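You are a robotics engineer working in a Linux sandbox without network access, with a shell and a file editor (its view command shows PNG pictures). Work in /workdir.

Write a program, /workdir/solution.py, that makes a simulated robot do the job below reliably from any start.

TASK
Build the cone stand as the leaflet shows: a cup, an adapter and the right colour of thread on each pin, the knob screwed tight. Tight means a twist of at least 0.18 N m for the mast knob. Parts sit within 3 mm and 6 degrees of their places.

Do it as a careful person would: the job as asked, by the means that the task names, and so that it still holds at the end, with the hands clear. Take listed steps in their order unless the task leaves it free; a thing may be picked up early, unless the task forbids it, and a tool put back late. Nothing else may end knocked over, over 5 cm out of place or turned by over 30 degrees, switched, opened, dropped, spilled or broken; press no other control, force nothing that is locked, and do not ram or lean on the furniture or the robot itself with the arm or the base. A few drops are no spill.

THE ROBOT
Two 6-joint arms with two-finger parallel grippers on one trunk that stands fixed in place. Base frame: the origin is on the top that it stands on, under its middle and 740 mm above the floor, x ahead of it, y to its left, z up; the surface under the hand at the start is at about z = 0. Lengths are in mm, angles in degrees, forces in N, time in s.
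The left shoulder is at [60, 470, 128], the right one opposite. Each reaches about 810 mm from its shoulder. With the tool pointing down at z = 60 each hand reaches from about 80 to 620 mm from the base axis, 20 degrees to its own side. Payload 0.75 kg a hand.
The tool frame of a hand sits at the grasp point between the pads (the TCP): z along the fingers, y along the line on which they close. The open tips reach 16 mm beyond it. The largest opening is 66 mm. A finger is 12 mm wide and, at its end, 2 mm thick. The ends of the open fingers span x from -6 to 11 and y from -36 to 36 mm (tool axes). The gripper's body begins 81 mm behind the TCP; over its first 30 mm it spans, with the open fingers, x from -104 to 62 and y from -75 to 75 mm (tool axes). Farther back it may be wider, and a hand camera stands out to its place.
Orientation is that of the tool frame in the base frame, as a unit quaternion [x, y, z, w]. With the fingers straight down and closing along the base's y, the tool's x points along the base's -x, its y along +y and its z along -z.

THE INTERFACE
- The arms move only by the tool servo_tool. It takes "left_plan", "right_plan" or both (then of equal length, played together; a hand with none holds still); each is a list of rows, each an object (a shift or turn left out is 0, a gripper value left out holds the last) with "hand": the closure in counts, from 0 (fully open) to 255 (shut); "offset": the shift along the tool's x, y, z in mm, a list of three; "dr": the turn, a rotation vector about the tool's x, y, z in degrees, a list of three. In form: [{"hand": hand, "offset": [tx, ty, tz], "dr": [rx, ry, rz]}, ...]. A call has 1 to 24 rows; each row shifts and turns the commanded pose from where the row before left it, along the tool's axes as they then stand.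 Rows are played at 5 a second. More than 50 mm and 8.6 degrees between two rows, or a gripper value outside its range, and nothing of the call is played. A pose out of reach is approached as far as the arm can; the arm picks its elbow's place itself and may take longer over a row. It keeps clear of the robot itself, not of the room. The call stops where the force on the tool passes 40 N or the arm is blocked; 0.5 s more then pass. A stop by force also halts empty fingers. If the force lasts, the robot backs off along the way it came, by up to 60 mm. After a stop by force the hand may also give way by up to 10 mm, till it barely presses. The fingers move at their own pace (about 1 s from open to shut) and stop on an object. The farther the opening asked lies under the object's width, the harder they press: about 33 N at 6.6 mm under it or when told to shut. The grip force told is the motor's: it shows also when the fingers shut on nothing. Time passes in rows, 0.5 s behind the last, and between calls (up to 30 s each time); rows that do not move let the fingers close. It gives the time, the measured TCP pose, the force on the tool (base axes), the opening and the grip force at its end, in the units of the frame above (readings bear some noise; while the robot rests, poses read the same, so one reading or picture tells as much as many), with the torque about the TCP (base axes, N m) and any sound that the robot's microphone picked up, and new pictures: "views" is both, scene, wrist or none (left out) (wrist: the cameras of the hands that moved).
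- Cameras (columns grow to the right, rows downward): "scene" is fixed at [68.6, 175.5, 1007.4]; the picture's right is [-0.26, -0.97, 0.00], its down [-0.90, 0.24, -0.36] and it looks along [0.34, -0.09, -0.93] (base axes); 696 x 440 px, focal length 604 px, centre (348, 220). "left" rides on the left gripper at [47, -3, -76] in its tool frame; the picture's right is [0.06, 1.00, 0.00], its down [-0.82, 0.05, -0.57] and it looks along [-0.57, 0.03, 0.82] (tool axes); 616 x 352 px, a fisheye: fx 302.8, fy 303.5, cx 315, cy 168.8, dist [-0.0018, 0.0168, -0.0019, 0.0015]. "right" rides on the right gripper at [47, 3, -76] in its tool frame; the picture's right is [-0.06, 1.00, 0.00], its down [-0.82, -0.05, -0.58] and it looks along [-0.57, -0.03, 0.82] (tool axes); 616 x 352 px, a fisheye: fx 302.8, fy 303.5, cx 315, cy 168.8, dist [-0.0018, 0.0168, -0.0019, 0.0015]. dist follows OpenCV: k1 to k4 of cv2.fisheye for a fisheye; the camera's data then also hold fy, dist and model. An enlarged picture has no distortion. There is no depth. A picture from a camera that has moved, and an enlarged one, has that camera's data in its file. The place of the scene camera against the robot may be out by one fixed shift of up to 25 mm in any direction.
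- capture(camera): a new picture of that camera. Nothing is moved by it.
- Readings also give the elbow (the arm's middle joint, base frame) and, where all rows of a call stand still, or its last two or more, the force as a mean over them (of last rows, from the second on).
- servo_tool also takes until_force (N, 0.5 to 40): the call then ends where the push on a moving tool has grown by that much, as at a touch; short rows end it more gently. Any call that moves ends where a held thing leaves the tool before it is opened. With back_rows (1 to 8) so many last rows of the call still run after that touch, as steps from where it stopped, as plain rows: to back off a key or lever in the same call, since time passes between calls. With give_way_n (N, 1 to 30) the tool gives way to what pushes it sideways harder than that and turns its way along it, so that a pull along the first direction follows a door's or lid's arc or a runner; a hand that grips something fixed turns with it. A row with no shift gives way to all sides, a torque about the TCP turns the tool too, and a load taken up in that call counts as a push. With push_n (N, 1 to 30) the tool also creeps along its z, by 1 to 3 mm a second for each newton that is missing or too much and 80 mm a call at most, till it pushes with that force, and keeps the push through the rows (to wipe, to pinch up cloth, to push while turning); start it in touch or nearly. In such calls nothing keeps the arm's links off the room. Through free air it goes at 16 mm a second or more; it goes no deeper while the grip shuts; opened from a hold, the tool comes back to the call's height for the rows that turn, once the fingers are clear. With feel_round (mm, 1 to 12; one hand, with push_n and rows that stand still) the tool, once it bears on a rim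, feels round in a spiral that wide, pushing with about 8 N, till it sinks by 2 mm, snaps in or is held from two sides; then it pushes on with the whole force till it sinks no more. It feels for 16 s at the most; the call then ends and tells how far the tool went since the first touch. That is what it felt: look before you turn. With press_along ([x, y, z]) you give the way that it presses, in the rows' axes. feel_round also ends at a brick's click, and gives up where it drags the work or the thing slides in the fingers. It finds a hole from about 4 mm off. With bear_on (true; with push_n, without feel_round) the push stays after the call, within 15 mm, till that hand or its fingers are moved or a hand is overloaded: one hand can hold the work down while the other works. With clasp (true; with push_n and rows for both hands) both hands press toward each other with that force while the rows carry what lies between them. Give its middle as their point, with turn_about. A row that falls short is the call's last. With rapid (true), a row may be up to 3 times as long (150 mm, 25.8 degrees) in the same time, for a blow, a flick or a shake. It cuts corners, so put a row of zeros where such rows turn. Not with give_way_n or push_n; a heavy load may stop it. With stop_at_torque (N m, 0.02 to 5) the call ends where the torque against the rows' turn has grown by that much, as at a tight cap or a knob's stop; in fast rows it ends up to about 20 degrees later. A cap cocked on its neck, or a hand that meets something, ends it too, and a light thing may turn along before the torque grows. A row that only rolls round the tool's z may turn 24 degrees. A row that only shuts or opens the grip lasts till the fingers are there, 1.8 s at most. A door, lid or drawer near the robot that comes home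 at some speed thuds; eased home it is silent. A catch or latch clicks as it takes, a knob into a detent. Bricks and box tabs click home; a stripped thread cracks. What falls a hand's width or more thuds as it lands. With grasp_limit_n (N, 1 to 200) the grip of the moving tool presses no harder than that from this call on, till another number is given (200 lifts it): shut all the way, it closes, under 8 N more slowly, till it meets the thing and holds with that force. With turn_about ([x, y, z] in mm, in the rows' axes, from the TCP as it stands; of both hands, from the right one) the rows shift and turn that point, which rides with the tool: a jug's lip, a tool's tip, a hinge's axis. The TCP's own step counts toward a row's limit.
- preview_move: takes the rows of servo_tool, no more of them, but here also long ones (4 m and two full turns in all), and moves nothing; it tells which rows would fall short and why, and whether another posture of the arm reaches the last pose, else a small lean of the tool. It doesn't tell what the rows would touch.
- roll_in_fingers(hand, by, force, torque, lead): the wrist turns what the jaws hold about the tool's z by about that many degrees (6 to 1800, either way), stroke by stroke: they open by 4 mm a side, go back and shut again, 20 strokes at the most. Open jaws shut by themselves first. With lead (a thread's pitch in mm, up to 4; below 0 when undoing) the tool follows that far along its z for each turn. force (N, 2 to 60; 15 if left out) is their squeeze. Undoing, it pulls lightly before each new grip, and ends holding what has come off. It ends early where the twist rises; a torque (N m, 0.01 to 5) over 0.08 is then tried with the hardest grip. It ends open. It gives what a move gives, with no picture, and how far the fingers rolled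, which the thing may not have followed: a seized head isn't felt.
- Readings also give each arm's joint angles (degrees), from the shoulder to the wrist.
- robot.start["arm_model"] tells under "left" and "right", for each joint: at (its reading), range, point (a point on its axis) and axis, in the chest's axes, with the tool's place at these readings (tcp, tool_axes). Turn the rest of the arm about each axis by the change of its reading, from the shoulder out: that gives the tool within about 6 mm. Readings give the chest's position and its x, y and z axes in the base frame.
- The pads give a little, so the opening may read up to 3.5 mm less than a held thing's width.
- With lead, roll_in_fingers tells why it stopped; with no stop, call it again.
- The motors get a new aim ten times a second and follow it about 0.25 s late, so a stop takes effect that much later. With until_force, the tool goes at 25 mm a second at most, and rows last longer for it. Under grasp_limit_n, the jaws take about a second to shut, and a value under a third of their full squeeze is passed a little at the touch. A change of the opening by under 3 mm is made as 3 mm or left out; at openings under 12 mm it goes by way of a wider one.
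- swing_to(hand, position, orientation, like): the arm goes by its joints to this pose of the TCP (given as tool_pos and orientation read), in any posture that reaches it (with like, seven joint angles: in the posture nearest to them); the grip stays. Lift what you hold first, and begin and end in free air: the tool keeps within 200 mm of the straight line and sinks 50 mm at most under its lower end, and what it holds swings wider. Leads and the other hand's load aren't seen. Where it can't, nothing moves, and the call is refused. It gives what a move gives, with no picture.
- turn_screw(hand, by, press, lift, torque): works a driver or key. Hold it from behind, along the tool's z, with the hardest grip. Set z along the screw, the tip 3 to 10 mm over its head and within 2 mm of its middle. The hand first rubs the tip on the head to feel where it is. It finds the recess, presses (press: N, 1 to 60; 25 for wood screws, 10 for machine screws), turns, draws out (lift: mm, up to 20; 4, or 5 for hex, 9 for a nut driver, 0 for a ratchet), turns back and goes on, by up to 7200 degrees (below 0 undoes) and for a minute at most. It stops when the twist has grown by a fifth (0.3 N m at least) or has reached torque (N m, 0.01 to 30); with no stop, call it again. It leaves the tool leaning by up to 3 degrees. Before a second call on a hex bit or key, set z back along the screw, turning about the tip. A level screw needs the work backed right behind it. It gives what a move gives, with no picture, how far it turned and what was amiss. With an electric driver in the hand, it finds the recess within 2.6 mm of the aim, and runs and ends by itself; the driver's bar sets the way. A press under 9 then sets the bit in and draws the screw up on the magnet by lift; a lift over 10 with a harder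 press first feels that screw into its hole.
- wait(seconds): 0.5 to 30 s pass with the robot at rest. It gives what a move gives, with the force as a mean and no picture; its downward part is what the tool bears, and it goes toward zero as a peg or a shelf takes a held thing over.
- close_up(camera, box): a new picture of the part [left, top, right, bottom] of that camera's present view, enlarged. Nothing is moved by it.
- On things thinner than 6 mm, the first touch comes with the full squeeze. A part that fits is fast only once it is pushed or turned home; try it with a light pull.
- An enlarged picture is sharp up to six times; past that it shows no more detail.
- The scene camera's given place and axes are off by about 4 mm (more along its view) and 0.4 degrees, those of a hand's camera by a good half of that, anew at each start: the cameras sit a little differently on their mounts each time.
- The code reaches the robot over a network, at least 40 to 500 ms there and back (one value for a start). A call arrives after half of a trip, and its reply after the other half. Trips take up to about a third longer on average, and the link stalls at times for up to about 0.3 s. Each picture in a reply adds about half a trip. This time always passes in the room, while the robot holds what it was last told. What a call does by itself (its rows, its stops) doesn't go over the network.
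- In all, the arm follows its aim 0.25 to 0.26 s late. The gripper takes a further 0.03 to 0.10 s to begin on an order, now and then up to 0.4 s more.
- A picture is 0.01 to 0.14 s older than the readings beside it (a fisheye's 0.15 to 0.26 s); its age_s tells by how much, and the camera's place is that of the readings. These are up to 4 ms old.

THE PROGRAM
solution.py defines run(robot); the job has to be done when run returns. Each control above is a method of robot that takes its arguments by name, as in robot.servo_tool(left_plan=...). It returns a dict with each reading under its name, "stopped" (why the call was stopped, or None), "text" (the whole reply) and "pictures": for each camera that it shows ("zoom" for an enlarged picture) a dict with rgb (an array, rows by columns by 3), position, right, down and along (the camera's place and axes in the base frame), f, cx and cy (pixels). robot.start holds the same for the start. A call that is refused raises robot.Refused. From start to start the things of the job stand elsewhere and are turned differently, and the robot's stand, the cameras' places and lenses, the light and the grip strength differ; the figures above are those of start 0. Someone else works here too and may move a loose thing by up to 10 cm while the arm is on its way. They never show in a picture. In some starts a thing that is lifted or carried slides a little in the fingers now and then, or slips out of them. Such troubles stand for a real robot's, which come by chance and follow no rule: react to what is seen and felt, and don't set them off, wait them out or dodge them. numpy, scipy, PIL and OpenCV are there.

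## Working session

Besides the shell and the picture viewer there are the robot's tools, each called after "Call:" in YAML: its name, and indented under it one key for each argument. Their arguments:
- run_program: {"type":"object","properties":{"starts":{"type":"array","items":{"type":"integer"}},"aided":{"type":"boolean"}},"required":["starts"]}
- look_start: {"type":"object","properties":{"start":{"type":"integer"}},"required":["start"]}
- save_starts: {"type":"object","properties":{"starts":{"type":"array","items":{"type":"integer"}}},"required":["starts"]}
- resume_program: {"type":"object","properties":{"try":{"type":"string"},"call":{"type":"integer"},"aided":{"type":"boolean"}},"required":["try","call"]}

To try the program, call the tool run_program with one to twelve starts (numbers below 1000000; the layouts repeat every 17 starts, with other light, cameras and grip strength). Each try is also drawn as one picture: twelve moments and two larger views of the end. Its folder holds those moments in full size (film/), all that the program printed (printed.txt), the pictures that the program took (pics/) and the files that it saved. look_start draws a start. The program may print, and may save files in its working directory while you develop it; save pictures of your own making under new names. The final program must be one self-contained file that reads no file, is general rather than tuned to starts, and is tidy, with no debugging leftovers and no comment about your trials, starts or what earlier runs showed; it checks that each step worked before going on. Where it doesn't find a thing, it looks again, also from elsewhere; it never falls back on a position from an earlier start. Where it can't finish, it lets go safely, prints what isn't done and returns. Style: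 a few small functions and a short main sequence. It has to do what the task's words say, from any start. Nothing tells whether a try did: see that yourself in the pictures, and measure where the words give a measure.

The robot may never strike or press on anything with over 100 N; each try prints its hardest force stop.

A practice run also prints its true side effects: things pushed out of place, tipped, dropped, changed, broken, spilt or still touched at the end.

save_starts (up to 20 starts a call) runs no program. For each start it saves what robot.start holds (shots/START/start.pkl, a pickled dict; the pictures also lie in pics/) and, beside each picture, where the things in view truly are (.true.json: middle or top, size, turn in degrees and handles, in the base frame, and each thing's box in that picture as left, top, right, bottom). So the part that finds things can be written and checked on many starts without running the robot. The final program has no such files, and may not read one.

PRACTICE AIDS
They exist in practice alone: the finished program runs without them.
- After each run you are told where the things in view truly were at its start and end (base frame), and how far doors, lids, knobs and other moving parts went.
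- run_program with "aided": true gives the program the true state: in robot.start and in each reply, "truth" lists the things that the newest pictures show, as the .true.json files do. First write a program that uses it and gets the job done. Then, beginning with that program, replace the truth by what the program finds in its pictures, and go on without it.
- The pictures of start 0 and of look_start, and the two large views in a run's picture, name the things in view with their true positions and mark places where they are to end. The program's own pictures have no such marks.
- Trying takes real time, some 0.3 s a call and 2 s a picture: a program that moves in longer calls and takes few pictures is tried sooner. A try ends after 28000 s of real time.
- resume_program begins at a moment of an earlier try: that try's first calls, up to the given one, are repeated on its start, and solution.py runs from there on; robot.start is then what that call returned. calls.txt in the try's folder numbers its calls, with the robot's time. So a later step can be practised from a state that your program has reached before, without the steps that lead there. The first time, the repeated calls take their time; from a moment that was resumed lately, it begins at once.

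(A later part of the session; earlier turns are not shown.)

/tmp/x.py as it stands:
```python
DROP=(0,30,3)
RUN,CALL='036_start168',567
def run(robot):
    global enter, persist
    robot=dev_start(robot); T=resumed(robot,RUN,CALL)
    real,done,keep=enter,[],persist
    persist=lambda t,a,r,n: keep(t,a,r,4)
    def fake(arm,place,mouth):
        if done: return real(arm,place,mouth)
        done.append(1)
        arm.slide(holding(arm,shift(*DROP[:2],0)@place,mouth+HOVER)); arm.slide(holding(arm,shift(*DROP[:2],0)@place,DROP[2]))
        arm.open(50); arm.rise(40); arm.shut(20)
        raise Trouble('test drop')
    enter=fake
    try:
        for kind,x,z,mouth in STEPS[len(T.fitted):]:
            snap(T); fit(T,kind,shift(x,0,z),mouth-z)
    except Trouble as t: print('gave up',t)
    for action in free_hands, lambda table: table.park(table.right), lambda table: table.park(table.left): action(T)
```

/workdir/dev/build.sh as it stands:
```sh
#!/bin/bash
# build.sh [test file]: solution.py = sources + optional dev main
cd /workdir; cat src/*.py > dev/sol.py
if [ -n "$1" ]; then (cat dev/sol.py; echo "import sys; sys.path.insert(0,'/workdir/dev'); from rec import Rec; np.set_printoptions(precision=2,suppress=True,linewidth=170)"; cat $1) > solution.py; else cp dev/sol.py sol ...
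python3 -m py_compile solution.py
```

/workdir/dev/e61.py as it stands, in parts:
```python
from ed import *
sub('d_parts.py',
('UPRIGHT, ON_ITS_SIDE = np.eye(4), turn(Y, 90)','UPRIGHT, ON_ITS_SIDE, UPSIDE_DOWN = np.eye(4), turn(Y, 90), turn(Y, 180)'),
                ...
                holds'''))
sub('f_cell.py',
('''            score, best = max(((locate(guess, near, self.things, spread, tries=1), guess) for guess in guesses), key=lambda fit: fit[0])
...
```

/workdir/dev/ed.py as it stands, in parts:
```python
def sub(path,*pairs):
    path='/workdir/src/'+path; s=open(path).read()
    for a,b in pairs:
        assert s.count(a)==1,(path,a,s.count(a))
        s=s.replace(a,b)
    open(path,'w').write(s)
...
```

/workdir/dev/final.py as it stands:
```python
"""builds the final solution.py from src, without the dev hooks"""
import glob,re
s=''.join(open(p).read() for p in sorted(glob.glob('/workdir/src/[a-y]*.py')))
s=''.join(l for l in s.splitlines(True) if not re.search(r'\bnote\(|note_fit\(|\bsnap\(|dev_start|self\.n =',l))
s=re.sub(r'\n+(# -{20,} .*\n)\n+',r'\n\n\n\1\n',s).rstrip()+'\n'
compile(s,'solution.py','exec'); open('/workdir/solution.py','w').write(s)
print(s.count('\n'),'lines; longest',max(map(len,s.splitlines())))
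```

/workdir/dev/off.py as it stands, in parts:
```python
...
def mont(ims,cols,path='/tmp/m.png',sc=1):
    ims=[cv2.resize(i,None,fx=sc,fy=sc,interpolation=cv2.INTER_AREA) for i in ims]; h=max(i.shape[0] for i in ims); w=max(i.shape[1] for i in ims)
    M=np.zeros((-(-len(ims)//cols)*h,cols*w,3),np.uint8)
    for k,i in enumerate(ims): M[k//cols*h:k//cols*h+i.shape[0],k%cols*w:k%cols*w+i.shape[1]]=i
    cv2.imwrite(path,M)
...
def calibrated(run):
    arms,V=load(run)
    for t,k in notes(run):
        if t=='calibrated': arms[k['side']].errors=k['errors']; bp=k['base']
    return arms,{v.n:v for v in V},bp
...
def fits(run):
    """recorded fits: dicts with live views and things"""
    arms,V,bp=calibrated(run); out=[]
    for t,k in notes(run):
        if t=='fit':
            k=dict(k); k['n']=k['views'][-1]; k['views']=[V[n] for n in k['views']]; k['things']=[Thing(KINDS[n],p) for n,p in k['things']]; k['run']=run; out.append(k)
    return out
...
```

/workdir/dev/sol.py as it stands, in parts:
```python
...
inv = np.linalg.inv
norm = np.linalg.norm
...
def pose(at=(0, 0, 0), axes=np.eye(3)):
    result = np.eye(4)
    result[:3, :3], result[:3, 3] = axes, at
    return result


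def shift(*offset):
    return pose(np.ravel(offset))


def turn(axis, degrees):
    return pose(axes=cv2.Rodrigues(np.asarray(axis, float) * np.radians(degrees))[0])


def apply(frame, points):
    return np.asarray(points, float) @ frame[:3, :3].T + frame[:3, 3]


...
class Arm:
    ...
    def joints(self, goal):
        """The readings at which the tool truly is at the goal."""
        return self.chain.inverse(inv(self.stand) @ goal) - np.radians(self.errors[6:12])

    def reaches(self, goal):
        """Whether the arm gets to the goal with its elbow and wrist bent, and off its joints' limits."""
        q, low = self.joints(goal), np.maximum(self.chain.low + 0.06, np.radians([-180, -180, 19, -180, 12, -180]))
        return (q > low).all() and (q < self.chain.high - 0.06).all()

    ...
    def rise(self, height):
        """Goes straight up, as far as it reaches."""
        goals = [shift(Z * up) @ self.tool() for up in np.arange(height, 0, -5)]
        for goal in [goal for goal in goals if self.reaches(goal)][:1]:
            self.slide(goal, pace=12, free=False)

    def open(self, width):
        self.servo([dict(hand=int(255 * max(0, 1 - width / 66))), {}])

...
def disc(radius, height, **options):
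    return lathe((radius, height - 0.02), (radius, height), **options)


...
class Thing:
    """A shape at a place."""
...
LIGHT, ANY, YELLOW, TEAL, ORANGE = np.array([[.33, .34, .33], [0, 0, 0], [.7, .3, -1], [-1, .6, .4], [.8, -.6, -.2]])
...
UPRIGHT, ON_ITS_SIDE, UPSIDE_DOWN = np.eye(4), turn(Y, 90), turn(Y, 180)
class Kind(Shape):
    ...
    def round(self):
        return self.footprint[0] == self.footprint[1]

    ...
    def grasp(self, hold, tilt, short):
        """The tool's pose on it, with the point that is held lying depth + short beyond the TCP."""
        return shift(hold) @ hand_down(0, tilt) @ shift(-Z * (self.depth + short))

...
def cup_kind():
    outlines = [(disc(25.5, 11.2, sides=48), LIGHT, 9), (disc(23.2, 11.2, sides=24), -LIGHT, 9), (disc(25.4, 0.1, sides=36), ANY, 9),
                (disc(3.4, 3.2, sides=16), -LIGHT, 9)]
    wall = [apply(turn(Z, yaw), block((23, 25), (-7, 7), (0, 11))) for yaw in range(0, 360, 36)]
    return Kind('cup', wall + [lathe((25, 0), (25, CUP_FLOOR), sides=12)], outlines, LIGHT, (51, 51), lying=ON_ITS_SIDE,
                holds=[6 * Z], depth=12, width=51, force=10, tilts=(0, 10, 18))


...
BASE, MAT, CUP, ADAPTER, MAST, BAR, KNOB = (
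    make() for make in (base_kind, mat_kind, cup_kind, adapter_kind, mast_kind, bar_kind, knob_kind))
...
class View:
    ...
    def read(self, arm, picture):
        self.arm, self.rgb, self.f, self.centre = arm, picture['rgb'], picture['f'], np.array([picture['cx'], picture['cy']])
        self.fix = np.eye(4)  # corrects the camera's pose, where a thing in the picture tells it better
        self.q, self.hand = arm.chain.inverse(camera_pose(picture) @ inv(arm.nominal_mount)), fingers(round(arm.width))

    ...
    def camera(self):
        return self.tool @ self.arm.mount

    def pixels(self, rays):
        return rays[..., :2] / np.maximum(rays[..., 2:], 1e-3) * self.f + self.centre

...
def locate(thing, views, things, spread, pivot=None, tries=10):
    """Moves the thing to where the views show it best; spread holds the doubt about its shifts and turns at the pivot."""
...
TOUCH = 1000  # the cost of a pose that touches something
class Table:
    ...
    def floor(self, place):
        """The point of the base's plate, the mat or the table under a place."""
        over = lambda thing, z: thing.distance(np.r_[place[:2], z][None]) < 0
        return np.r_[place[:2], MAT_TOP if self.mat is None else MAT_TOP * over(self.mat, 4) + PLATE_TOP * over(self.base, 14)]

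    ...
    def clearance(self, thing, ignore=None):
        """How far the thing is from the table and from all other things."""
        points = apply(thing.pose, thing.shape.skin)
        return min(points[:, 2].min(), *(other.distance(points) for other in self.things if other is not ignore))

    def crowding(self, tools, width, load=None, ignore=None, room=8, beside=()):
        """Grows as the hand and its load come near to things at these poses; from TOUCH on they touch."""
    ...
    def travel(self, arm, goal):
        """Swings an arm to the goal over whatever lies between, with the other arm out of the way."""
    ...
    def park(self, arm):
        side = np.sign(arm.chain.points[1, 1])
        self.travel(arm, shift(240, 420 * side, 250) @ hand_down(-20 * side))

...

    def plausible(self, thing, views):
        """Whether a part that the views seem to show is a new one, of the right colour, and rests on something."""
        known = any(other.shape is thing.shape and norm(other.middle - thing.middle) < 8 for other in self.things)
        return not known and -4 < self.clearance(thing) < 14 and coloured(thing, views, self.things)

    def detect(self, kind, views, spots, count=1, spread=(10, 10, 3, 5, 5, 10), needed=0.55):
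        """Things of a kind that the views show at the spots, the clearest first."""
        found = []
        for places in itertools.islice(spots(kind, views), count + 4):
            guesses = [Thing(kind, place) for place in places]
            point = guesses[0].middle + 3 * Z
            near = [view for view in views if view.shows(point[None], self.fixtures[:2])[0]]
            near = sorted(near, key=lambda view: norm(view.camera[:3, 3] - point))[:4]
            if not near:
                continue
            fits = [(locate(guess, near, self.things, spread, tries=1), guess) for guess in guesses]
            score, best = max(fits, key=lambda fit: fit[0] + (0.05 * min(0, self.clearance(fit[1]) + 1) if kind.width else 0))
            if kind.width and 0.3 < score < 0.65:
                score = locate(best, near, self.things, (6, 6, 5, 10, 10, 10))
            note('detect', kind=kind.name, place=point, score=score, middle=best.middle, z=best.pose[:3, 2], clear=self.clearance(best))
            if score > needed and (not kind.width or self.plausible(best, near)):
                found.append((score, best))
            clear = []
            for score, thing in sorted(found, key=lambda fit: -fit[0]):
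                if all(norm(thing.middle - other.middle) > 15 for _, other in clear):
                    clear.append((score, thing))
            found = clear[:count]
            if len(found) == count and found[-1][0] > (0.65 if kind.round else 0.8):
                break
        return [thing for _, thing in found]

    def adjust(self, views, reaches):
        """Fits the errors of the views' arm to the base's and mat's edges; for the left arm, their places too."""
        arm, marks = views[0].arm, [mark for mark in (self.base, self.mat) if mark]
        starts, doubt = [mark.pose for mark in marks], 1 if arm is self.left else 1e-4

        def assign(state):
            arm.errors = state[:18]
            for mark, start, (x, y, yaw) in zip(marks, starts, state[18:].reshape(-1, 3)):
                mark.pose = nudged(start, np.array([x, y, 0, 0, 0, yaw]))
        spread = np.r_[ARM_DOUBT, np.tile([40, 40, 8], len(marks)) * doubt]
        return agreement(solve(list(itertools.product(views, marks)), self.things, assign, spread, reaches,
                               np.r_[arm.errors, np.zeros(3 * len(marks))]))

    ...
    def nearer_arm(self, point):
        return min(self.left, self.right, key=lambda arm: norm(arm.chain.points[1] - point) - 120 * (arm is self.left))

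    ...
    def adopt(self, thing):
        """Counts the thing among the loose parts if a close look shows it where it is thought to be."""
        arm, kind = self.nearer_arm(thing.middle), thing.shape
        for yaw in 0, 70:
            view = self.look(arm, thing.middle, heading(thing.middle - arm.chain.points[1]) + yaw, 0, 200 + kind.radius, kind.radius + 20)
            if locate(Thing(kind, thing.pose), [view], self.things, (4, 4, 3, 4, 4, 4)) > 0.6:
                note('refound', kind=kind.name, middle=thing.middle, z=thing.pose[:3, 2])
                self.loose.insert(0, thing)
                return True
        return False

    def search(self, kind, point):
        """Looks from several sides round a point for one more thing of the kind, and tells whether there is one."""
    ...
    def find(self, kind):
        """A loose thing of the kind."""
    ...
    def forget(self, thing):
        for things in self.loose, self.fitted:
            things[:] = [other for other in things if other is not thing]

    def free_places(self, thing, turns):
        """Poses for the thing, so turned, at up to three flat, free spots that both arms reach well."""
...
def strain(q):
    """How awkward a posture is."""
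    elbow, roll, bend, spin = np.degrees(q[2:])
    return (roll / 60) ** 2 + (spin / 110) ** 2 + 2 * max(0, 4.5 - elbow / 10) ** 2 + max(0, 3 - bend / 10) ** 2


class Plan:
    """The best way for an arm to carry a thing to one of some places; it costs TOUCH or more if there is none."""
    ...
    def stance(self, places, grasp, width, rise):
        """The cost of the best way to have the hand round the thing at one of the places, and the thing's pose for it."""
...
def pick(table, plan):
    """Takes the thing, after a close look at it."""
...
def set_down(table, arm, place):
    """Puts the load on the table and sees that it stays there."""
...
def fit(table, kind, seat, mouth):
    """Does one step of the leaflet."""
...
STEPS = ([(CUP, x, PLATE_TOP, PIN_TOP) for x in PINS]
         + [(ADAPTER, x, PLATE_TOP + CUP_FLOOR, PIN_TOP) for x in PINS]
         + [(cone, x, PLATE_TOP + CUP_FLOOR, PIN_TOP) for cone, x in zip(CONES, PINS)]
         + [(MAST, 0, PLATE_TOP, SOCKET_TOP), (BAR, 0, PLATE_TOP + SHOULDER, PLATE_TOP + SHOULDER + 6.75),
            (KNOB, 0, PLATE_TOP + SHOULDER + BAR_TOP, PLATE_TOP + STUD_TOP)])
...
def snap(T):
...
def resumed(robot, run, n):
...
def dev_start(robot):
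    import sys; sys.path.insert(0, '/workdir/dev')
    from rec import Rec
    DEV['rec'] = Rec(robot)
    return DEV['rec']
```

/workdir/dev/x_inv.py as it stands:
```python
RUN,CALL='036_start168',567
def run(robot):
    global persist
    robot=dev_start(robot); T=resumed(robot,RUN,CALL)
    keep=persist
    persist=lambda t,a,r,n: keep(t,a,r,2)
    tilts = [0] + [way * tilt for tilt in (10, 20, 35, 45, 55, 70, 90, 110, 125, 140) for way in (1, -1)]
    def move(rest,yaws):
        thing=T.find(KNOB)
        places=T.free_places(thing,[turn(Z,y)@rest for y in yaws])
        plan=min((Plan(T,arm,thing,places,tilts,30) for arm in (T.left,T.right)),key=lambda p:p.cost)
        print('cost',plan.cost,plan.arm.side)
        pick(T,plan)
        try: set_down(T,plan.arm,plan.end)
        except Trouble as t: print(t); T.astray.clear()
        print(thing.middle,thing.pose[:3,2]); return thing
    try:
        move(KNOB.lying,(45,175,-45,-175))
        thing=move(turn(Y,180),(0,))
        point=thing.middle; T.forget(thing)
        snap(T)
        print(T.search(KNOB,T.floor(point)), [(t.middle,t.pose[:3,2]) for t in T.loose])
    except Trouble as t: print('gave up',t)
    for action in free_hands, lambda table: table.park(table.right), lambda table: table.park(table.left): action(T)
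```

```bash
cd /workdir/dev; cat > e62.py <<'E'
from ed import *
sub('f_cell.py',
('''            score, best = max(fits, key=lambda fit: fit[0] + (0.05 * min(0, self.clearance(fit[1]) + 1) if kind.width else 0))
''','''            score, best = max(fits, key=lambda fit: fit[0] - self.doubt(fit[1]))
'''),
('''    def plausible(self''','''    def doubt(self, thing):
        """What speaks against a knob's pose besides its outline, which is much the same either way up: it floats or is sunk."""
        return 0.2 * max(0, abs(self.clearance(thing)) - 1) if thing.shape is KNOB else 0

    def plausible(self'''),
("starts, doubt = [mark.pose for mark in marks], 1 if arm is self.left else 1e-4","starts, freedom = [mark.pose for mark in marks], 1 if arm is self.left else 1e-4"),
("len(marks)) * doubt]","len(marks)) * freedom]"))
E
python e62.py; cat ../src/*.py > sol.py; cat > t65.py <<'E'
from off import *
import glob
class R(FakeRobot):
    Refused=KeyError
sol.note_fit=lambda *a: None
sol.note=lambda *a,**k: None
for run in sorted(glob.glob('/workdir/runs/03[3-6]_*')):
    run=run.split('/')[-1]
    try:
        arms,V,bp=calibrated(run)
        n0=min(int(p.split('_')[-1][:-4]) for p in glob.glob(f'/workdir/runs/{run}/snap_*.pkl'))
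        T=resumed(R(read(f'/workdir/runs/{run}/rec.pkl')[0][2]),run,n0)
        k=[t for t in T.loose if t.shape is KNOB][0]; T.forget(k)
    except Exception as e: continue
    f=T.detect(KNOB,[v for n,v in V.items() if n<=n0],T.rested)
    print(run[9:],[(round(norm(t.middle-k.middle),1),round(t.pose[2,2],2)) for t in f],end='; ')
E
python t65.py | sed 's/np.float64//g'; cat >> x_inv.py <<'E'
E
python - <<'E'
s=open('/workdir/dev/x_inv.py').read()
s=s.replace("for t in T.loose])\n","for t in T.loose])\n        kind,x,z,mouth=STEPS[-1]; fit(T,kind,shift(x,0,z),mouth-z)\n").replace("r,2)","r,4)")
open('/workdir/dev/x_inv.py','w').write(s)
E
./build.sh /workdir/dev/x_inv.py
```

```text
153 [((0.0), (1.0))]; 154 [((0.0), (1.0))]; 155 [((0.0), (1.0))]; 156 [((0.0), (1.0))]; 157 [((0.0), (1.0))]; 158 [((0.0), (1.0))]; 159 [((0.0), (1.0))]; 160 [((0.0), (1.0))]; 161 [((0.0), (1.0))]; 162 [((0.0), (1.0))]; 163 [((0.0), (1.0))]; 164 [((0.0), (1.0))]; 123456 [((0.0), (1.0))]; 165 [((0.0), (1.0))]; 166 [((0.0), (1.0))]; 167 [((0.1), (0.04))]; 168 [((0.0), (1.0))]; 169 [((0.0), (1.0))]; 2312 [((0.0), (1.0))]; 40017 [((0.0), (1.0))]; 500005 [((0.0), (1.0))]; 654321 [((0.0), (1.0))]; 77777 [((0.0), (1.0))]; 999999 [((0.0), (1.0))]; 
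```

Call:
resume_program:
  try: "036_start168"
  call: 567

```text
start 168: the program ran to its end; ended at 1711 s after 287 calls; force stops 0; side effects: none; picture: runs/043_start168/film.png
truly, at the start (base frame, mm): cone stand base middle [377.0, 50.0, 42.0], turned -90.0 degrees; spool cup middle [487.0, 255.0, 14.0], turned 90.0 degrees; cone adapter middle [322.0, 260.0, 26.0], turned 90.0 degrees; red embroidery cone middle [463.0, -246.0, 41.0], turned 128.0 degrees; spool cup middle [405.0, 255.0, 14.0], turned 90.0 degrees; cone adapter middle [254.0, 260.0, 26.0], turned 90.0 degrees; yellow embroidery cone middle [457.0, -155.0, 41.0], turned 90.0 degrees; spool cup middle [487.0, 335.0, 14.0], turned 90.0 degrees; cone adapter middle [322.0, 330.0, 26.0], turned 90.0 degrees; green embroidery cone middle [367.0, -233.0, 41.0], turned 90.0 degrees; spool cup middle [405.0, 335.0, 14.0], turned 90.0 degrees; cone adapter middle [254.0, 330.0, 26.0], turned 90.0 degrees; blue embroidery cone middle [367.0, -155.0, 41.0], turned 90.0 degrees; square mast middle [267.0, 46.0, 24.0], turned 130.0 degrees; thread guide bar middle [487.0, 50.0, 23.0], turned -90.0 degrees; mast knob middle [213.0, -87.0, 16.0], turned 171.0 degrees
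truly, at the end (base frame, mm): cone stand base middle [377.0, 50.0, 42.0], turned -90.0 degrees; spool cup middle [377.0, 102.0, 27.0], turned 179.0 degrees; red embroidery cone middle [378.0, 163.0, 57.0], turned -157.0 degrees; spool cup middle [378.0, 164.0, 27.0], turned 14.0 degrees; yellow embroidery cone middle [377.0, 102.0, 57.0], turned 163.0 degrees; spool cup middle [377.0, -64.0, 27.0], turned -45.0 degrees; green embroidery cone middle [377.0, -3.0, 57.0], turned 145.0 degrees; spool cup middle [377.0, -2.0, 27.0], turned -45.0 degrees; blue embroidery cone middle [377.0, -65.0, 57.0], turned 58.0 degrees; square mast middle [377.0, 50.0, 115.0], turned -2.0 degrees; thread guide bar middle [378.0, 50.0, 195.0], turned -92.0 degrees; mast knob middle [377.0, 50.0, 208.0], turned 19.0 degrees; red napkin middle [287.0, 472.0, 22.0], its own corners [[207.0, 559.0, 4.0], [227.0, 391.0, 21.0], [373.0, 395.0, 6.0], [367.0, 552.0, 4.0]], 40% lying open; napkin tray middle [377.0, 475.0, 20.0], turned -90.0 degrees; blue napkin middle [464.0, 475.0, 20.0], its own corners [[387.0, 541.0, 4.0], [379.0, 394.0, 6.0], [542.0, 391.0, 4.0], [545.0, 559.0, 22.0]], 41% lying open
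cost 15.71226446848235 right
[169.33 -60.09  12.87] [0.71 0.7  0.  ]
cost 85.00769449300289 right
[248.84  38.59  14.81] [-0.03  0.01 -1.  ]
True [(array([247.19,  38.69,  15.9 ]), array([-0.02,  0.03, -1.  ]))]
Setback: a part did not stay where it was put.
The knob is tight, at 0.28 N m.
```

```bash
cd /workdir/dev; grep -E "knob" ../runs/036_start167/log.txt | grep -E "found|detect|refound" | head -5 | cut -c1-140; grep TROUBLE ../runs/036_start167/log.txt | cut -c1-120; cat > x_cup.py <<'E'
RUN,CALL='036_start168',56
def run(robot):
    global persist
    robot=dev_start(robot); T=resumed(robot,RUN,CALL)
    keep=persist
    persist=lambda t,a,r,n: keep(t,a,r,5)
    tilts = [0] + [way * tilt for tilt in (10, 20, 35, 45, 55, 60, 70, 90, 110, 125, 140) for way in (1, -1)]
    try:
        thing=T.find(CUP)
        for ang in 125,120,115,110,105:
            places=T.free_places(thing,[turn(Z,y)@turn(Y,ang) for y in range(0,360,45)])
            plan=Plan(T,T.left,thing,places,tilts,30)
            print(ang,plan.cost)
            if plan.cost<TOUCH: break
        pick(T,plan)
        try: set_down(T,plan.arm,plan.end)
        except Trouble as t: print(t); T.astray.clear()
        point=thing.middle; T.forget(thing)
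        snap(T)
        print(T.search(CUP,T.floor(point)), [(t.middle,t.pose[:3,2]) for t in T.loose][:1])
    except Trouble as t: print('gave up',t)
    for action in free_hands, lambda table: table.park(table.right), lambda table: table.park(table.left): action(T)
E
./build.sh /workdir/dev/x_cup.py
```

```text
56 detect kind=knob place=[191.  45.  11.] score=0.67 middle=[190.27  47.43  11.87] z=[-0.99 -0.09  0.05] clear=-1.11
56 found kind=knob middle=[190.27  47.43  11.87] z=[-0.99 -0.09  0.05]
377 TROUBLE what=the blue cone is not where it was
```

Call:
resume_program:
  try: "036_start168"
  call: 56

```text
start 168: the program ran to its end; ended at 226 s after 43 calls; force stops 0; side effects: none; picture: runs/044_start168/film.png
truly, at the start (base frame, mm): cone stand base middle [377.0, 50.0, 42.0], turned -90.0 degrees; spool cup middle [487.0, 255.0, 14.0], turned 90.0 degrees; cone adapter middle [322.0, 260.0, 26.0], turned 90.0 degrees; red embroidery cone middle [463.0, -246.0, 41.0], turned 128.0 degrees; spool cup middle [405.0, 255.0, 14.0], turned 90.0 degrees; cone adapter middle [254.0, 260.0, 26.0], turned 90.0 degrees; yellow embroidery cone middle [457.0, -155.0, 41.0], turned 90.0 degrees; spool cup middle [487.0, 335.0, 14.0], turned 90.0 degrees; cone adapter middle [322.0, 330.0, 26.0], turned 90.0 degrees; green embroidery cone middle [367.0, -233.0, 41.0], turned 90.0 degrees; spool cup middle [405.0, 335.0, 14.0], turned 90.0 degrees; cone adapter middle [254.0, 330.0, 26.0], turned 90.0 degrees; blue embroidery cone middle [367.0, -155.0, 41.0], turned 90.0 degrees; square mast middle [267.0, 46.0, 24.0], turned 130.0 degrees; thread guide bar middle [487.0, 50.0, 23.0], turned -90.0 degrees; mast knob middle [213.0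, -87.0, 16.0], turned 171.0 degrees
truly, at the end (base frame, mm): cone stand base middle [377.0, 50.0, 42.0], turned -90.0 degrees; spool cup middle [487.0, 255.0, 14.0], turned 90.0 degrees; cone adapter middle [322.0, 260.0, 26.0], turned 90.0 degrees; red embroidery cone middle [463.0, -246.0, 41.0], turned 128.0 degrees; spool cup middle [165.0, 161.0, 6.0], turned 28.0 degrees; cone adapter middle [254.0, 260.0, 26.0], turned 90.0 degrees; yellow embroidery cone middle [457.0, -155.0, 41.0], turned 90.0 degrees; spool cup middle [487.0, 335.0, 14.0], turned 90.0 degrees; cone adapter middle [322.0, 330.0, 26.0], turned 90.0 degrees; green embroidery cone middle [367.0, -233.0, 41.0], turned 90.0 degrees; spool cup middle [405.0, 335.0, 14.0], turned 90.0 degrees; cone adapter middle [254.0, 330.0, 26.0], turned 90.0 degrees; blue embroidery cone middle [367.0, -155.0, 41.0], turned 90.0 degrees; square mast middle [267.0, 46.0, 24.0], turned 128.0 degrees; thread guide bar middle [487.0, 50.0, 23.0], turned -90.0 degrees; mast knob middle [213.0, -87.0, 16.0], turned 171.0 degrees
125 inf
120 1189.14398847671
115 1159.0838370921253
110 1127.5456401839297
105 121.89884692513084
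a part did not stay where it was put
True [(array([165.16, 157.85,   5.47]), array([-0.01,  0.02,  1.  ]))]
```

```bash
cd /workdir/dev; grep -E "fit (sight|adopt)|detect|refound" ../runs/044_start168/log.txt | tail -6 | cut -c1-150; cat > t63.py <<'E'
from off import *
arms,V,bp=calibrated(sys.argv[1]); P=np.array(eval(sys.argv[2]),float); R=float(sys.argv[3])
ns=sorted(V); print(ns)
ims=[]
for n in ns[-4:]:
    v=V[n]; p=v.pixels(apply(inv(v.camera),P)); d=norm(v.camera[:3,3]-P); h=int(v.f*R/d)
    im=cv2.getRectSubPix(v.rgb[...,::-1].copy(),(2*h,2*h),tuple(map(float,p))); im=cv2.resize(im,(260,260),interpolation=cv2.INTER_CUBIC); cv2.putText(im,str(n),(3,16),0,.6,(255,0,255),2); ims.append(im)
mont(ims,4)
E
python t63.py 044_start168 165,158,6 40
```

```text
63   fit sight cup score=0.82 tries=2 moved=[ 1.23 -0.08  0.94 -0.44  0.45 -0.  ]
80   fit sight cup score=0.14 tries=10 moved=[ 3.75  2.64  4.61  0.43  0.12 -0.19]
86 detect kind=cup place=[164.  159.    8.5] score=0.88 middle=[165.16 157.85   5.47] z=[-0.01  0.02  1.  ] clear=-0.43
89   fit adopt cup score=0.92 tries=2 moved=[ 0.14  0.15  0.3   0.63  0.42 -0.  ]
89 refound kind=cup middle=[165.16 157.85   5.47] z=[-0.01  0.02  1.  ]
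[63, 74, 80, 83, 86, 89]
```

View /tmp/m.png

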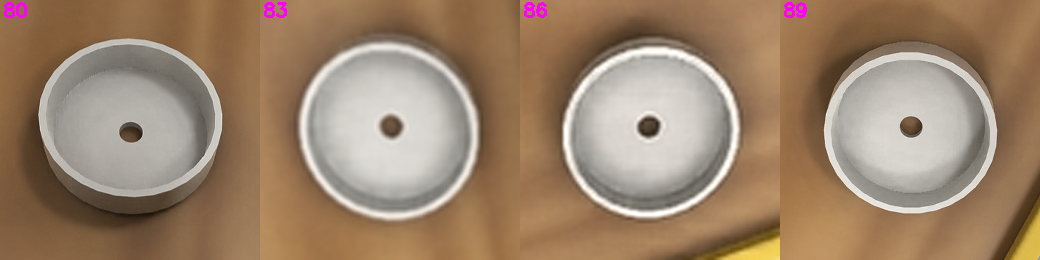

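```bash
cd /workdir/dev; cat > x_cup.py <<'E'
RUN,CALL='036_start168',56
def run(robot):
    global persist
    robot=dev_start(robot); T=resumed(robot,RUN,CALL)
    keep=persist
    persist=lambda t,a,r,n: keep(t,a,r,5)
    try:
        thing=T.find(CUP); arm=T.left
        places=T.free_places(thing,[turn(Z,y)@turn(Y,105) for y in range(0,360,45)])
        plan=Plan(T,arm,thing,places,(55,-55,60,-60),30)
        pick(T,plan)
        best=[]
        for x,y,z,yaw,tw,ang in itertools.product((230,),(150,),(60,75,90),range(0,360,15),(0,180),(140,150,160)):
            p=shift(x,y,z)@turn(Z,yaw)@turn(Y,ang)@turn(Z,tw); tool=p@plan.grasp
            if arm.reaches(tool) and T.crowding([tool],66)<10: best.append((z-ang*2+strain(arm.joints(tool)),len(best),tool,z,ang))
        _,_,tool,z,ang=min(best); print(z,ang)
        T.travel(arm,tool); arm.open(66); arm.load=None; arm.rise(60)
        snap(T)
        print(T.search(CUP,T.floor(np.array([230,150.]))), [(t.middle,t.pose[:3,2]) for t in T.loose][:1])
        if GO: kind,x,z,mouth=STEPS[0]; fit(T,kind,shift(x,0,z),mouth-z)
    except Trouble as t: print('gave up',t)
    for action in free_hands, lambda table: table.park(table.right), lambda table: table.park(table.left): action(T)
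E
(echo GO=0; cat x_cup.py) > /tmp/x.py; ./build.sh /tmp/x.py
```

```text
(no output)
```

Call:
resume_program:
  try: "036_start168"
  call: 56

```text
start 168: the program crashed; ended at 152 s after 17 calls; force stops 0; side effects: cs cup is still touched; picture: runs/045_start168/film.png
truly, at the start (base frame, mm): cone stand base middle [377.0, 50.0, 42.0], turned -90.0 degrees; spool cup middle [487.0, 255.0, 14.0], turned 90.0 degrees; cone adapter middle [322.0, 260.0, 26.0], turned 90.0 degrees; red embroidery cone middle [463.0, -246.0, 41.0], turned 128.0 degrees; spool cup middle [405.0, 255.0, 14.0], turned 90.0 degrees; cone adapter middle [254.0, 260.0, 26.0], turned 90.0 degrees; yellow embroidery cone middle [457.0, -155.0, 41.0], turned 90.0 degrees; spool cup middle [487.0, 335.0, 14.0], turned 90.0 degrees; cone adapter middle [322.0, 330.0, 26.0], turned 90.0 degrees; green embroidery cone middle [367.0, -233.0, 41.0], turned 90.0 degrees; spool cup middle [405.0, 335.0, 14.0], turned 90.0 degrees; cone adapter middle [254.0, 330.0, 26.0], turned 90.0 degrees; blue embroidery cone middle [367.0, -155.0, 41.0], turned 90.0 degrees; square mast middle [267.0, 46.0, 24.0], turned 130.0 degrees; thread guide bar middle [487.0, 50.0, 23.0], turned -90.0 degrees; mast knob middle [213.0, -87.0, 16.0], turned 171.0 degrees
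truly, at the end (base frame, mm): cone stand base middle [377.0, 50.0, 42.0], turned -90.0 degrees; spool cup middle [487.0, 255.0, 14.0], turned 90.0 degrees; cone adapter middle [322.0, 260.0, 26.0], turned 90.0 degrees; red embroidery cone middle [463.0, -246.0, 41.0], turned 128.0 degrees; spool cup middle [403.0, 256.0, 43.0], turned 90.0 degrees; cone adapter middle [254.0, 260.0, 26.0], turned 90.0 degrees; yellow embroidery cone middle [457.0, -155.0, 41.0], turned 90.0 degrees; spool cup middle [487.0, 335.0, 14.0], turned 90.0 degrees; cone adapter middle [336.0, 324.0, 17.0], turned 73.0 degrees; green embroidery cone middle [367.0, -233.0, 41.0], turned 90.0 degrees; spool cup middle [405.0, 335.0, 14.0], turned 90.0 degrees; cone adapter middle [254.0, 330.0, 26.0], turned 90.0 degrees; blue embroidery cone middle [367.0, -155.0, 41.0], turned 90.0 degrees; square mast middle [267.0, 46.0, 24.0], turned 136.0 degrees; thread guide bar middle [487.0, 50.0, 23.0], turned -90.0 degrees; mast knob middle [213.0, -87.0, 16.0], turned 171.0 degrees
Traceback (most recent call last):
  File "solution.py", line 1566, in run
    _,_,tool,z,ang=min(best); print(z,ang)
                   ~~~^^^^^^
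ValueError: min() iterable argument is empty
```

```bash
cd /workdir/dev; cat > t66.py <<'E'
from off import *
class R(FakeRobot):
    Refused=KeyError
T=resumed(R(read('/workdir/runs/036_start168/rec.pkl')[0][2]),'036_start168',56); arm=T.left
for i,thing in enumerate([t for t in T.loose if t.shape is CUP]):
    for tilt in 45,-45,55,-55,62,-62:
        p=Plan.__new__(Plan); p.table,p.arm,p.thing,p.kind=T,arm,thing,CUP
        print(i,tilt,round(float(p.stance([thing.pose],CUP.grasp(6*Z,tilt,0),66,30)[0])),end=' | ')
print()
for tilt in 45,-45,55,-55:
    g=CUP.grasp(6*Z,tilt,0); best=[]
    for (x,y),z,yaw,tw,ang in itertools.product(((230,150),(200,100),(200,0),(150,100)),(60,90,120),range(0,360,15),(0,180),(125,135,145,155)):
        p=shift(x,y,z)@turn(Z,yaw)@turn(Y,ang)@turn(Z,tw); tool=p@g
        if arm.reaches(tool) and T.crowding([tool],66)<20: best.append((z/3-ang*2,x,y,z,yaw,ang,tw))
    print(tilt,sorted(best)[:2])
E
python t66.py
```

```text
0 45 1026 | 0 -45 2111 | 0 55 2059 | 0 -55 4115 | 0 62 5088 | 0 -62 4290 | 1 45 1024 | 1 -45 2054 | 1 55 2061 | 1 -55 4115 | 1 62 5093 | 1 -62 4189 | 2 45 1021 | 2 -45 3065 | 2 55 1053 | 2 -55 4114 | 2 62 4444 | 2 -62 4166 | 3 45 1020 | 3 -45 3066 | 3 55 2048 | 3 -55 4417 | 3 62 4438 | 3 -62 4499 | 
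45 [(-230.0, 150, 100, 120, 90, 135, 0), (-230.0, 150, 100, 120, 120, 135, 0)]
-45 [(-250.0, 150, 100, 120, 150, 145, 180), (-250.0, 150, 100, 120, 165, 145, 180)]
55 [(-250.0, 150, 100, 120, 90, 145, 0), (-250.0, 150, 100, 120, 120, 145, 0)]
-55 [(-270.0, 150, 100, 120, 150, 155, 180), (-270.0, 150, 100, 120, 165, 155, 180)]
```

```bash
cd /workdir/dev; python - <<'E'
s=open('x_cup.py').read()
s=s.replace("places=T.free_places(thing,[turn(Z,y)@turn(Y,105) for y in range(0,360,45)])","places=T.free_places(thing,[np.eye(4)])")
s=s.replace("(55,-55,60,-60),30)","(-35,),30); print(plan.cost); assert plan.cost<TOUCH")
s=s.replace("(230,),(150,),(60,75,90)","(150,200),(100,),(90,120)").replace("(140,150,160)","(120,125,130,135,140)").replace("<10: best.append((z-ang*2","<20: best.append((z/5-ang*2").replace("[230,150.]","[170,100.]")
open('x_cup.py','w').write(s)
E
(echo GO=0; cat x_cup.py) > /tmp/x.py; ./build.sh /tmp/x.py
```

```text
(no output)
```

Call:
resume_program:
  try: "036_start168"
  call: 56

```text
start 168: the program ran to its end; ended at 237 s after 49 calls; force stops 0; side effects: none; picture: runs/046_start168/film.png
truly, at the start (base frame, mm): cone stand base middle [377.0, 50.0, 42.0], turned -90.0 degrees; spool cup middle [487.0, 255.0, 14.0], turned 90.0 degrees; cone adapter middle [322.0, 260.0, 26.0], turned 90.0 degrees; red embroidery cone middle [463.0, -246.0, 41.0], turned 128.0 degrees; spool cup middle [405.0, 255.0, 14.0], turned 90.0 degrees; cone adapter middle [254.0, 260.0, 26.0], turned 90.0 degrees; yellow embroidery cone middle [457.0, -155.0, 41.0], turned 90.0 degrees; spool cup middle [487.0, 335.0, 14.0], turned 90.0 degrees; cone adapter middle [322.0, 330.0, 26.0], turned 90.0 degrees; green embroidery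 cone middle [367.0, -233.0, 41.0], turned 90.0 degrees; spool cup middle [405.0, 335.0, 14.0], turned 90.0 degrees; cone adapter middle [254.0, 330.0, 26.0], turned 90.0 degrees; blue embroidery cone middle [367.0, -155.0, 41.0], turned 90.0 degrees; square mast middle [267.0, 46.0, 24.0], turned 130.0 degrees; thread guide bar middle [487.0, 50.0, 23.0], turned -90.0 degrees; mast knob middle [213.0, -87.0, 16.0], turned 171.0 degrees
truly, at the end (base frame, mm): cone stand base middle [377.0, 50.0, 42.0], turned -90.0 degrees; spool cup middle [487.0, 255.0, 14.0], turned 90.0 degrees; cone adapter middle [322.0, 260.0, 26.0], turned 90.0 degrees; red embroidery cone middle [463.0, -246.0, 41.0], turned 128.0 degrees; spool cup middle [106.0, 151.0, 6.0], turned 167.0 degrees; cone adapter middle [254.0, 260.0, 26.0], turned 90.0 degrees; yellow embroidery cone middle [457.0, -155.0, 41.0], turned 90.0 degrees; spool cup middle [487.0, 335.0, 14.0], turned 90.0 degrees; cone adapter middle [322.0, 330.0, 26.0], turned 90.0 degrees; green embroidery cone middle [367.0, -233.0, 41.0], turned 90.0 degrees; spool cup middle [405.0, 335.0, 14.0], turned 90.0 degrees; cone adapter middle [254.0, 330.0, 26.0], turned 90.0 degrees; blue embroidery cone middle [367.0, -155.0, 41.0], turned 90.0 degrees; square mast middle [267.0, 46.0, 24.0], turned 129.0 degrees; thread guide bar middle [487.0, 50.0, 23.0], turned -90.0 degrees; mast knob middle [213.0, -87.0, 16.0], turned 171.0 degrees
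51.163693678607
120 140
False [(array([486.83,  44.75,  22.18]), array([ 0.02, -0.  ,  1.  ]))]
```

```bash
cd /workdir/dev; grep -E "fit (sight|adopt)|detect|refound" ../runs/046_start168/log.txt | grep -E "middle=\[ ?(9|10|11)[0-9.]+ +1[45]|adopt" | tail -8 | cut -c1-150; python t63.py 046_start168 106,148,6 40
```

```text
81 detect kind=cup place=[107.  150.    8.5] score=0.62 middle=[106.68 148.64   4.17] z=[-0.01  0.    1.  ] clear=-1.68
85 detect kind=cup place=[107.  150.    8.5] score=0.60 middle=[106.66 148.6    3.9 ] z=[-0.01  0.    1.  ] clear=-1.82
89 detect kind=cup place=[107.  150.    8.5] score=0.59 middle=[106.59 148.57   3.72] z=[-0.01  0.    1.  ] clear=-1.96
92   fit adopt cup score=0.56 tries=10 moved=[-0.17 -0.36  0.69 -0.03  0.47 -0.  ]
95   fit adopt cup score=0.58 tries=10 moved=[-0.08  0.06  0.37  0.16  0.25 -0.  ]
95 detect kind=cup place=[107. 147.  18.] score=0.79 middle=[106.58 148.58   4.18] z=[ 0. -0. -1.] clear=-1.47
[62, 78, 81, 85, 89, 92, 95]
```

View /tmp/m.png

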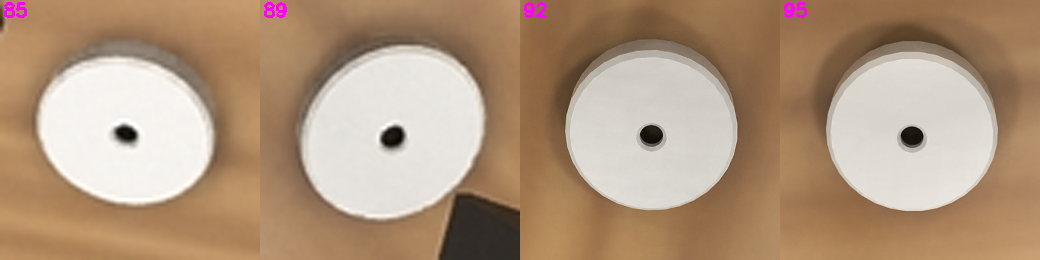

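```bash
cd /workdir/dev; cat > e63.py <<'E'
from ed import *
sub('f_cell.py',
('''        """Counts the thing among the loose parts if a close look shows it where it is thought to be."""
        arm, kind = self.nearer_arm(thing.middle), thing.shape
''','''        """Counts the thing among the loose parts if a close look shows it as thought, or, for a cup, the other way up."""
        arm, kind = self.nearer_arm(thing.middle), thing.shape
        poses = [thing.pose] + [thing.pose @ shift(kind.middle) @ UPSIDE_DOWN @ shift(-kind.middle)] * (kind is CUP)
'''),
('''            if locate(Thing(kind, thing.pose), [view], self.things, (4, 4, 3, 4, 4, 4)) > 0.6:
''','''            scores = [locate(Thing(kind, place), [view], self.things, (4, 4, 3, 4, 4, 4)) for place in poses]
            if max(scores) > 0.6:
                thing.pose = poses[np.argmax(scores)]
'''))
sub('d_parts.py',("(disc(3.4, 3.2, sides=16), -LIGHT, 9)]\n    wall","(disc(3.4, 3.2, sides=16), -LIGHT, 9), (disc(3.4, -0.1, sides=16), -LIGHT, 9)]\n    wall"))
E
python e63.py; cat ../src/*.py > sol.py; cat > t67.py <<'E'
from off import *
import glob
sol.note_fit=lambda *a: None
flip=shift(CUP.middle)@UPSIDE_DOWN@shift(-CUP.middle)
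res=[]
for run in ['046_start168','044_start168']+[r.split('/')[-1] for r in sorted(glob.glob('/workdir/runs/03[56]_*'))]:
    for k in fits(run):
        if k['kind']=='cup' and k['why'] in('adopt','sight') and k['score']>.5:
            s=[locate(Thing(CUP,k['end']@f),k['views'],k['things'],(4,4,3,4,4,4)) for f in (np.eye(4),flip)]
            if k['why']=='adopt': print(run,k['n'],'%.2f'%k['score'],np.array(s))
            else: res.append(s+[k['score']])
res=np.array(res); print(len(res),'upright min/median',res[:,0].min(),np.median(res[:,0]),'flipped max',res[:,1].max(),'least margin',np.sort(res[:,0]-res[:,1])[:6])
E
python t67.py
```

```text
046_start168 92 0.56 [0.56 0.86]
046_start168 95 0.58 [0.58 0.89]
044_start168 89 0.92 [0.92 0.72]
035_start153 126 0.91 [0.91 0.65]
035_start154 132 0.90 [0.91 0.68]
035_start157 104 0.91 [0.91 0.72]
035_start159 139 0.90 [0.9  0.65]
035_start160 128 0.93 [0.93 0.72]
036_start165 136 0.91 [0.91 0.63]
036_start40017 164 0.91 [0.91 0.67]
036_start77777 88 0.93 [0.93 0.7 ]
036_start999999 130 0.88 [0.87 0.67]
105 upright min/median 0.8082191780821918 0.8942307692307693 flipped max 0.7333333333333333 least margin [0.14 0.14 0.15 0.15 0.16 0.17]
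```

```bash
cd /workdir/dev; (echo GO=1; cat x_cup.py) > /tmp/x.py; ./build.sh /tmp/x.py
```

```text
(no output)
```

Call:
resume_program:
  try: "036_start168"
  call: 56

```text
start 168: the program ran to its end; ended at 355 s after 100 calls; force stops 0; side effects: none; picture: runs/047_start168/film.png
truly, at the start (base frame, mm): cone stand base middle [377.0, 50.0, 42.0], turned -90.0 degrees; spool cup middle [487.0, 255.0, 14.0], turned 90.0 degrees; cone adapter middle [322.0, 260.0, 26.0], turned 90.0 degrees; red embroidery cone middle [463.0, -246.0, 41.0], turned 128.0 degrees; spool cup middle [405.0, 255.0, 14.0], turned 90.0 degrees; cone adapter middle [254.0, 260.0, 26.0], turned 90.0 degrees; yellow embroidery cone middle [457.0, -155.0, 41.0], turned 90.0 degrees; spool cup middle [487.0, 335.0, 14.0], turned 90.0 degrees; cone adapter middle [322.0, 330.0, 26.0], turned 90.0 degrees; green embroidery cone middle [367.0, -233.0, 41.0], turned 90.0 degrees; spool cup middle [405.0, 335.0, 14.0], turned 90.0 degrees; cone adapter middle [254.0, 330.0, 26.0], turned 90.0 degrees; blue embroidery cone middle [367.0, -155.0, 41.0], turned 90.0 degrees; square mast middle [267.0, 46.0, 24.0], turned 130.0 degrees; thread guide bar middle [487.0, 50.0, 23.0], turned -90.0 degrees; mast knob middle [213.0, -87.0, 16.0], turned 171.0 degrees
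truly, at the end (base frame, mm): cone stand base middle [377.0, 50.0, 42.0], turned -90.0 degrees; spool cup middle [487.0, 255.0, 14.0], turned 90.0 degrees; cone adapter middle [322.0, 260.0, 26.0], turned 90.0 degrees; red embroidery cone middle [463.0, -246.0, 41.0], turned 128.0 degrees; spool cup middle [377.0, 164.0, 27.0], turned -119.0 degrees; cone adapter middle [254.0, 260.0, 26.0], turned 90.0 degrees; yellow embroidery cone middle [457.0, -155.0, 41.0], turned 90.0 degrees; spool cup middle [487.0, 335.0, 14.0], turned 90.0 degrees; cone adapter middle [322.0, 330.0, 26.0], turned 90.0 degrees; green embroidery cone middle [367.0, -233.0, 41.0], turned 90.0 degrees; spool cup middle [405.0, 335.0, 14.0], turned 90.0 degrees; cone adapter middle [254.0, 330.0, 26.0], turned 90.0 degrees; blue embroidery cone middle [367.0, -155.0, 41.0], turned 90.0 degrees; square mast middle [267.0, 46.0, 24.0], turned 129.0 degrees; thread guide bar middle [487.0, 50.0, 23.0], turned -90.0 degrees; mast knob middle [213.0, -87.0, 16.0], turned 171.0 degrees
51.163693678607
120 140
True [(array([107.34, 102.3 ,   3.86]), array([ 0.01, -0.  , -1.  ]))]
Setback: a part did not stay where it was put.
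```

```bash
cd /workdir/dev; cp -r ../src src_048; python final.py | tail -5; cp ../solution.py final_048.py; awk 'length>140' final_048.py | wc -l; ./build.sh; python -c "
print([(s,s%17) for s in (3432,3449,5001,5002,5003,5004,5005,5006,5007,5008,5009,5010)])"
```

```text
1485 lines; longest 138
0
[(3432, 15), (3449, 15), (5001, 3), (5002, 4), (5003, 5), (5004, 6), (5005, 7), (5006, 8), (5007, 9), (5008, 10), (5009, 11), (5010, 12)]
```

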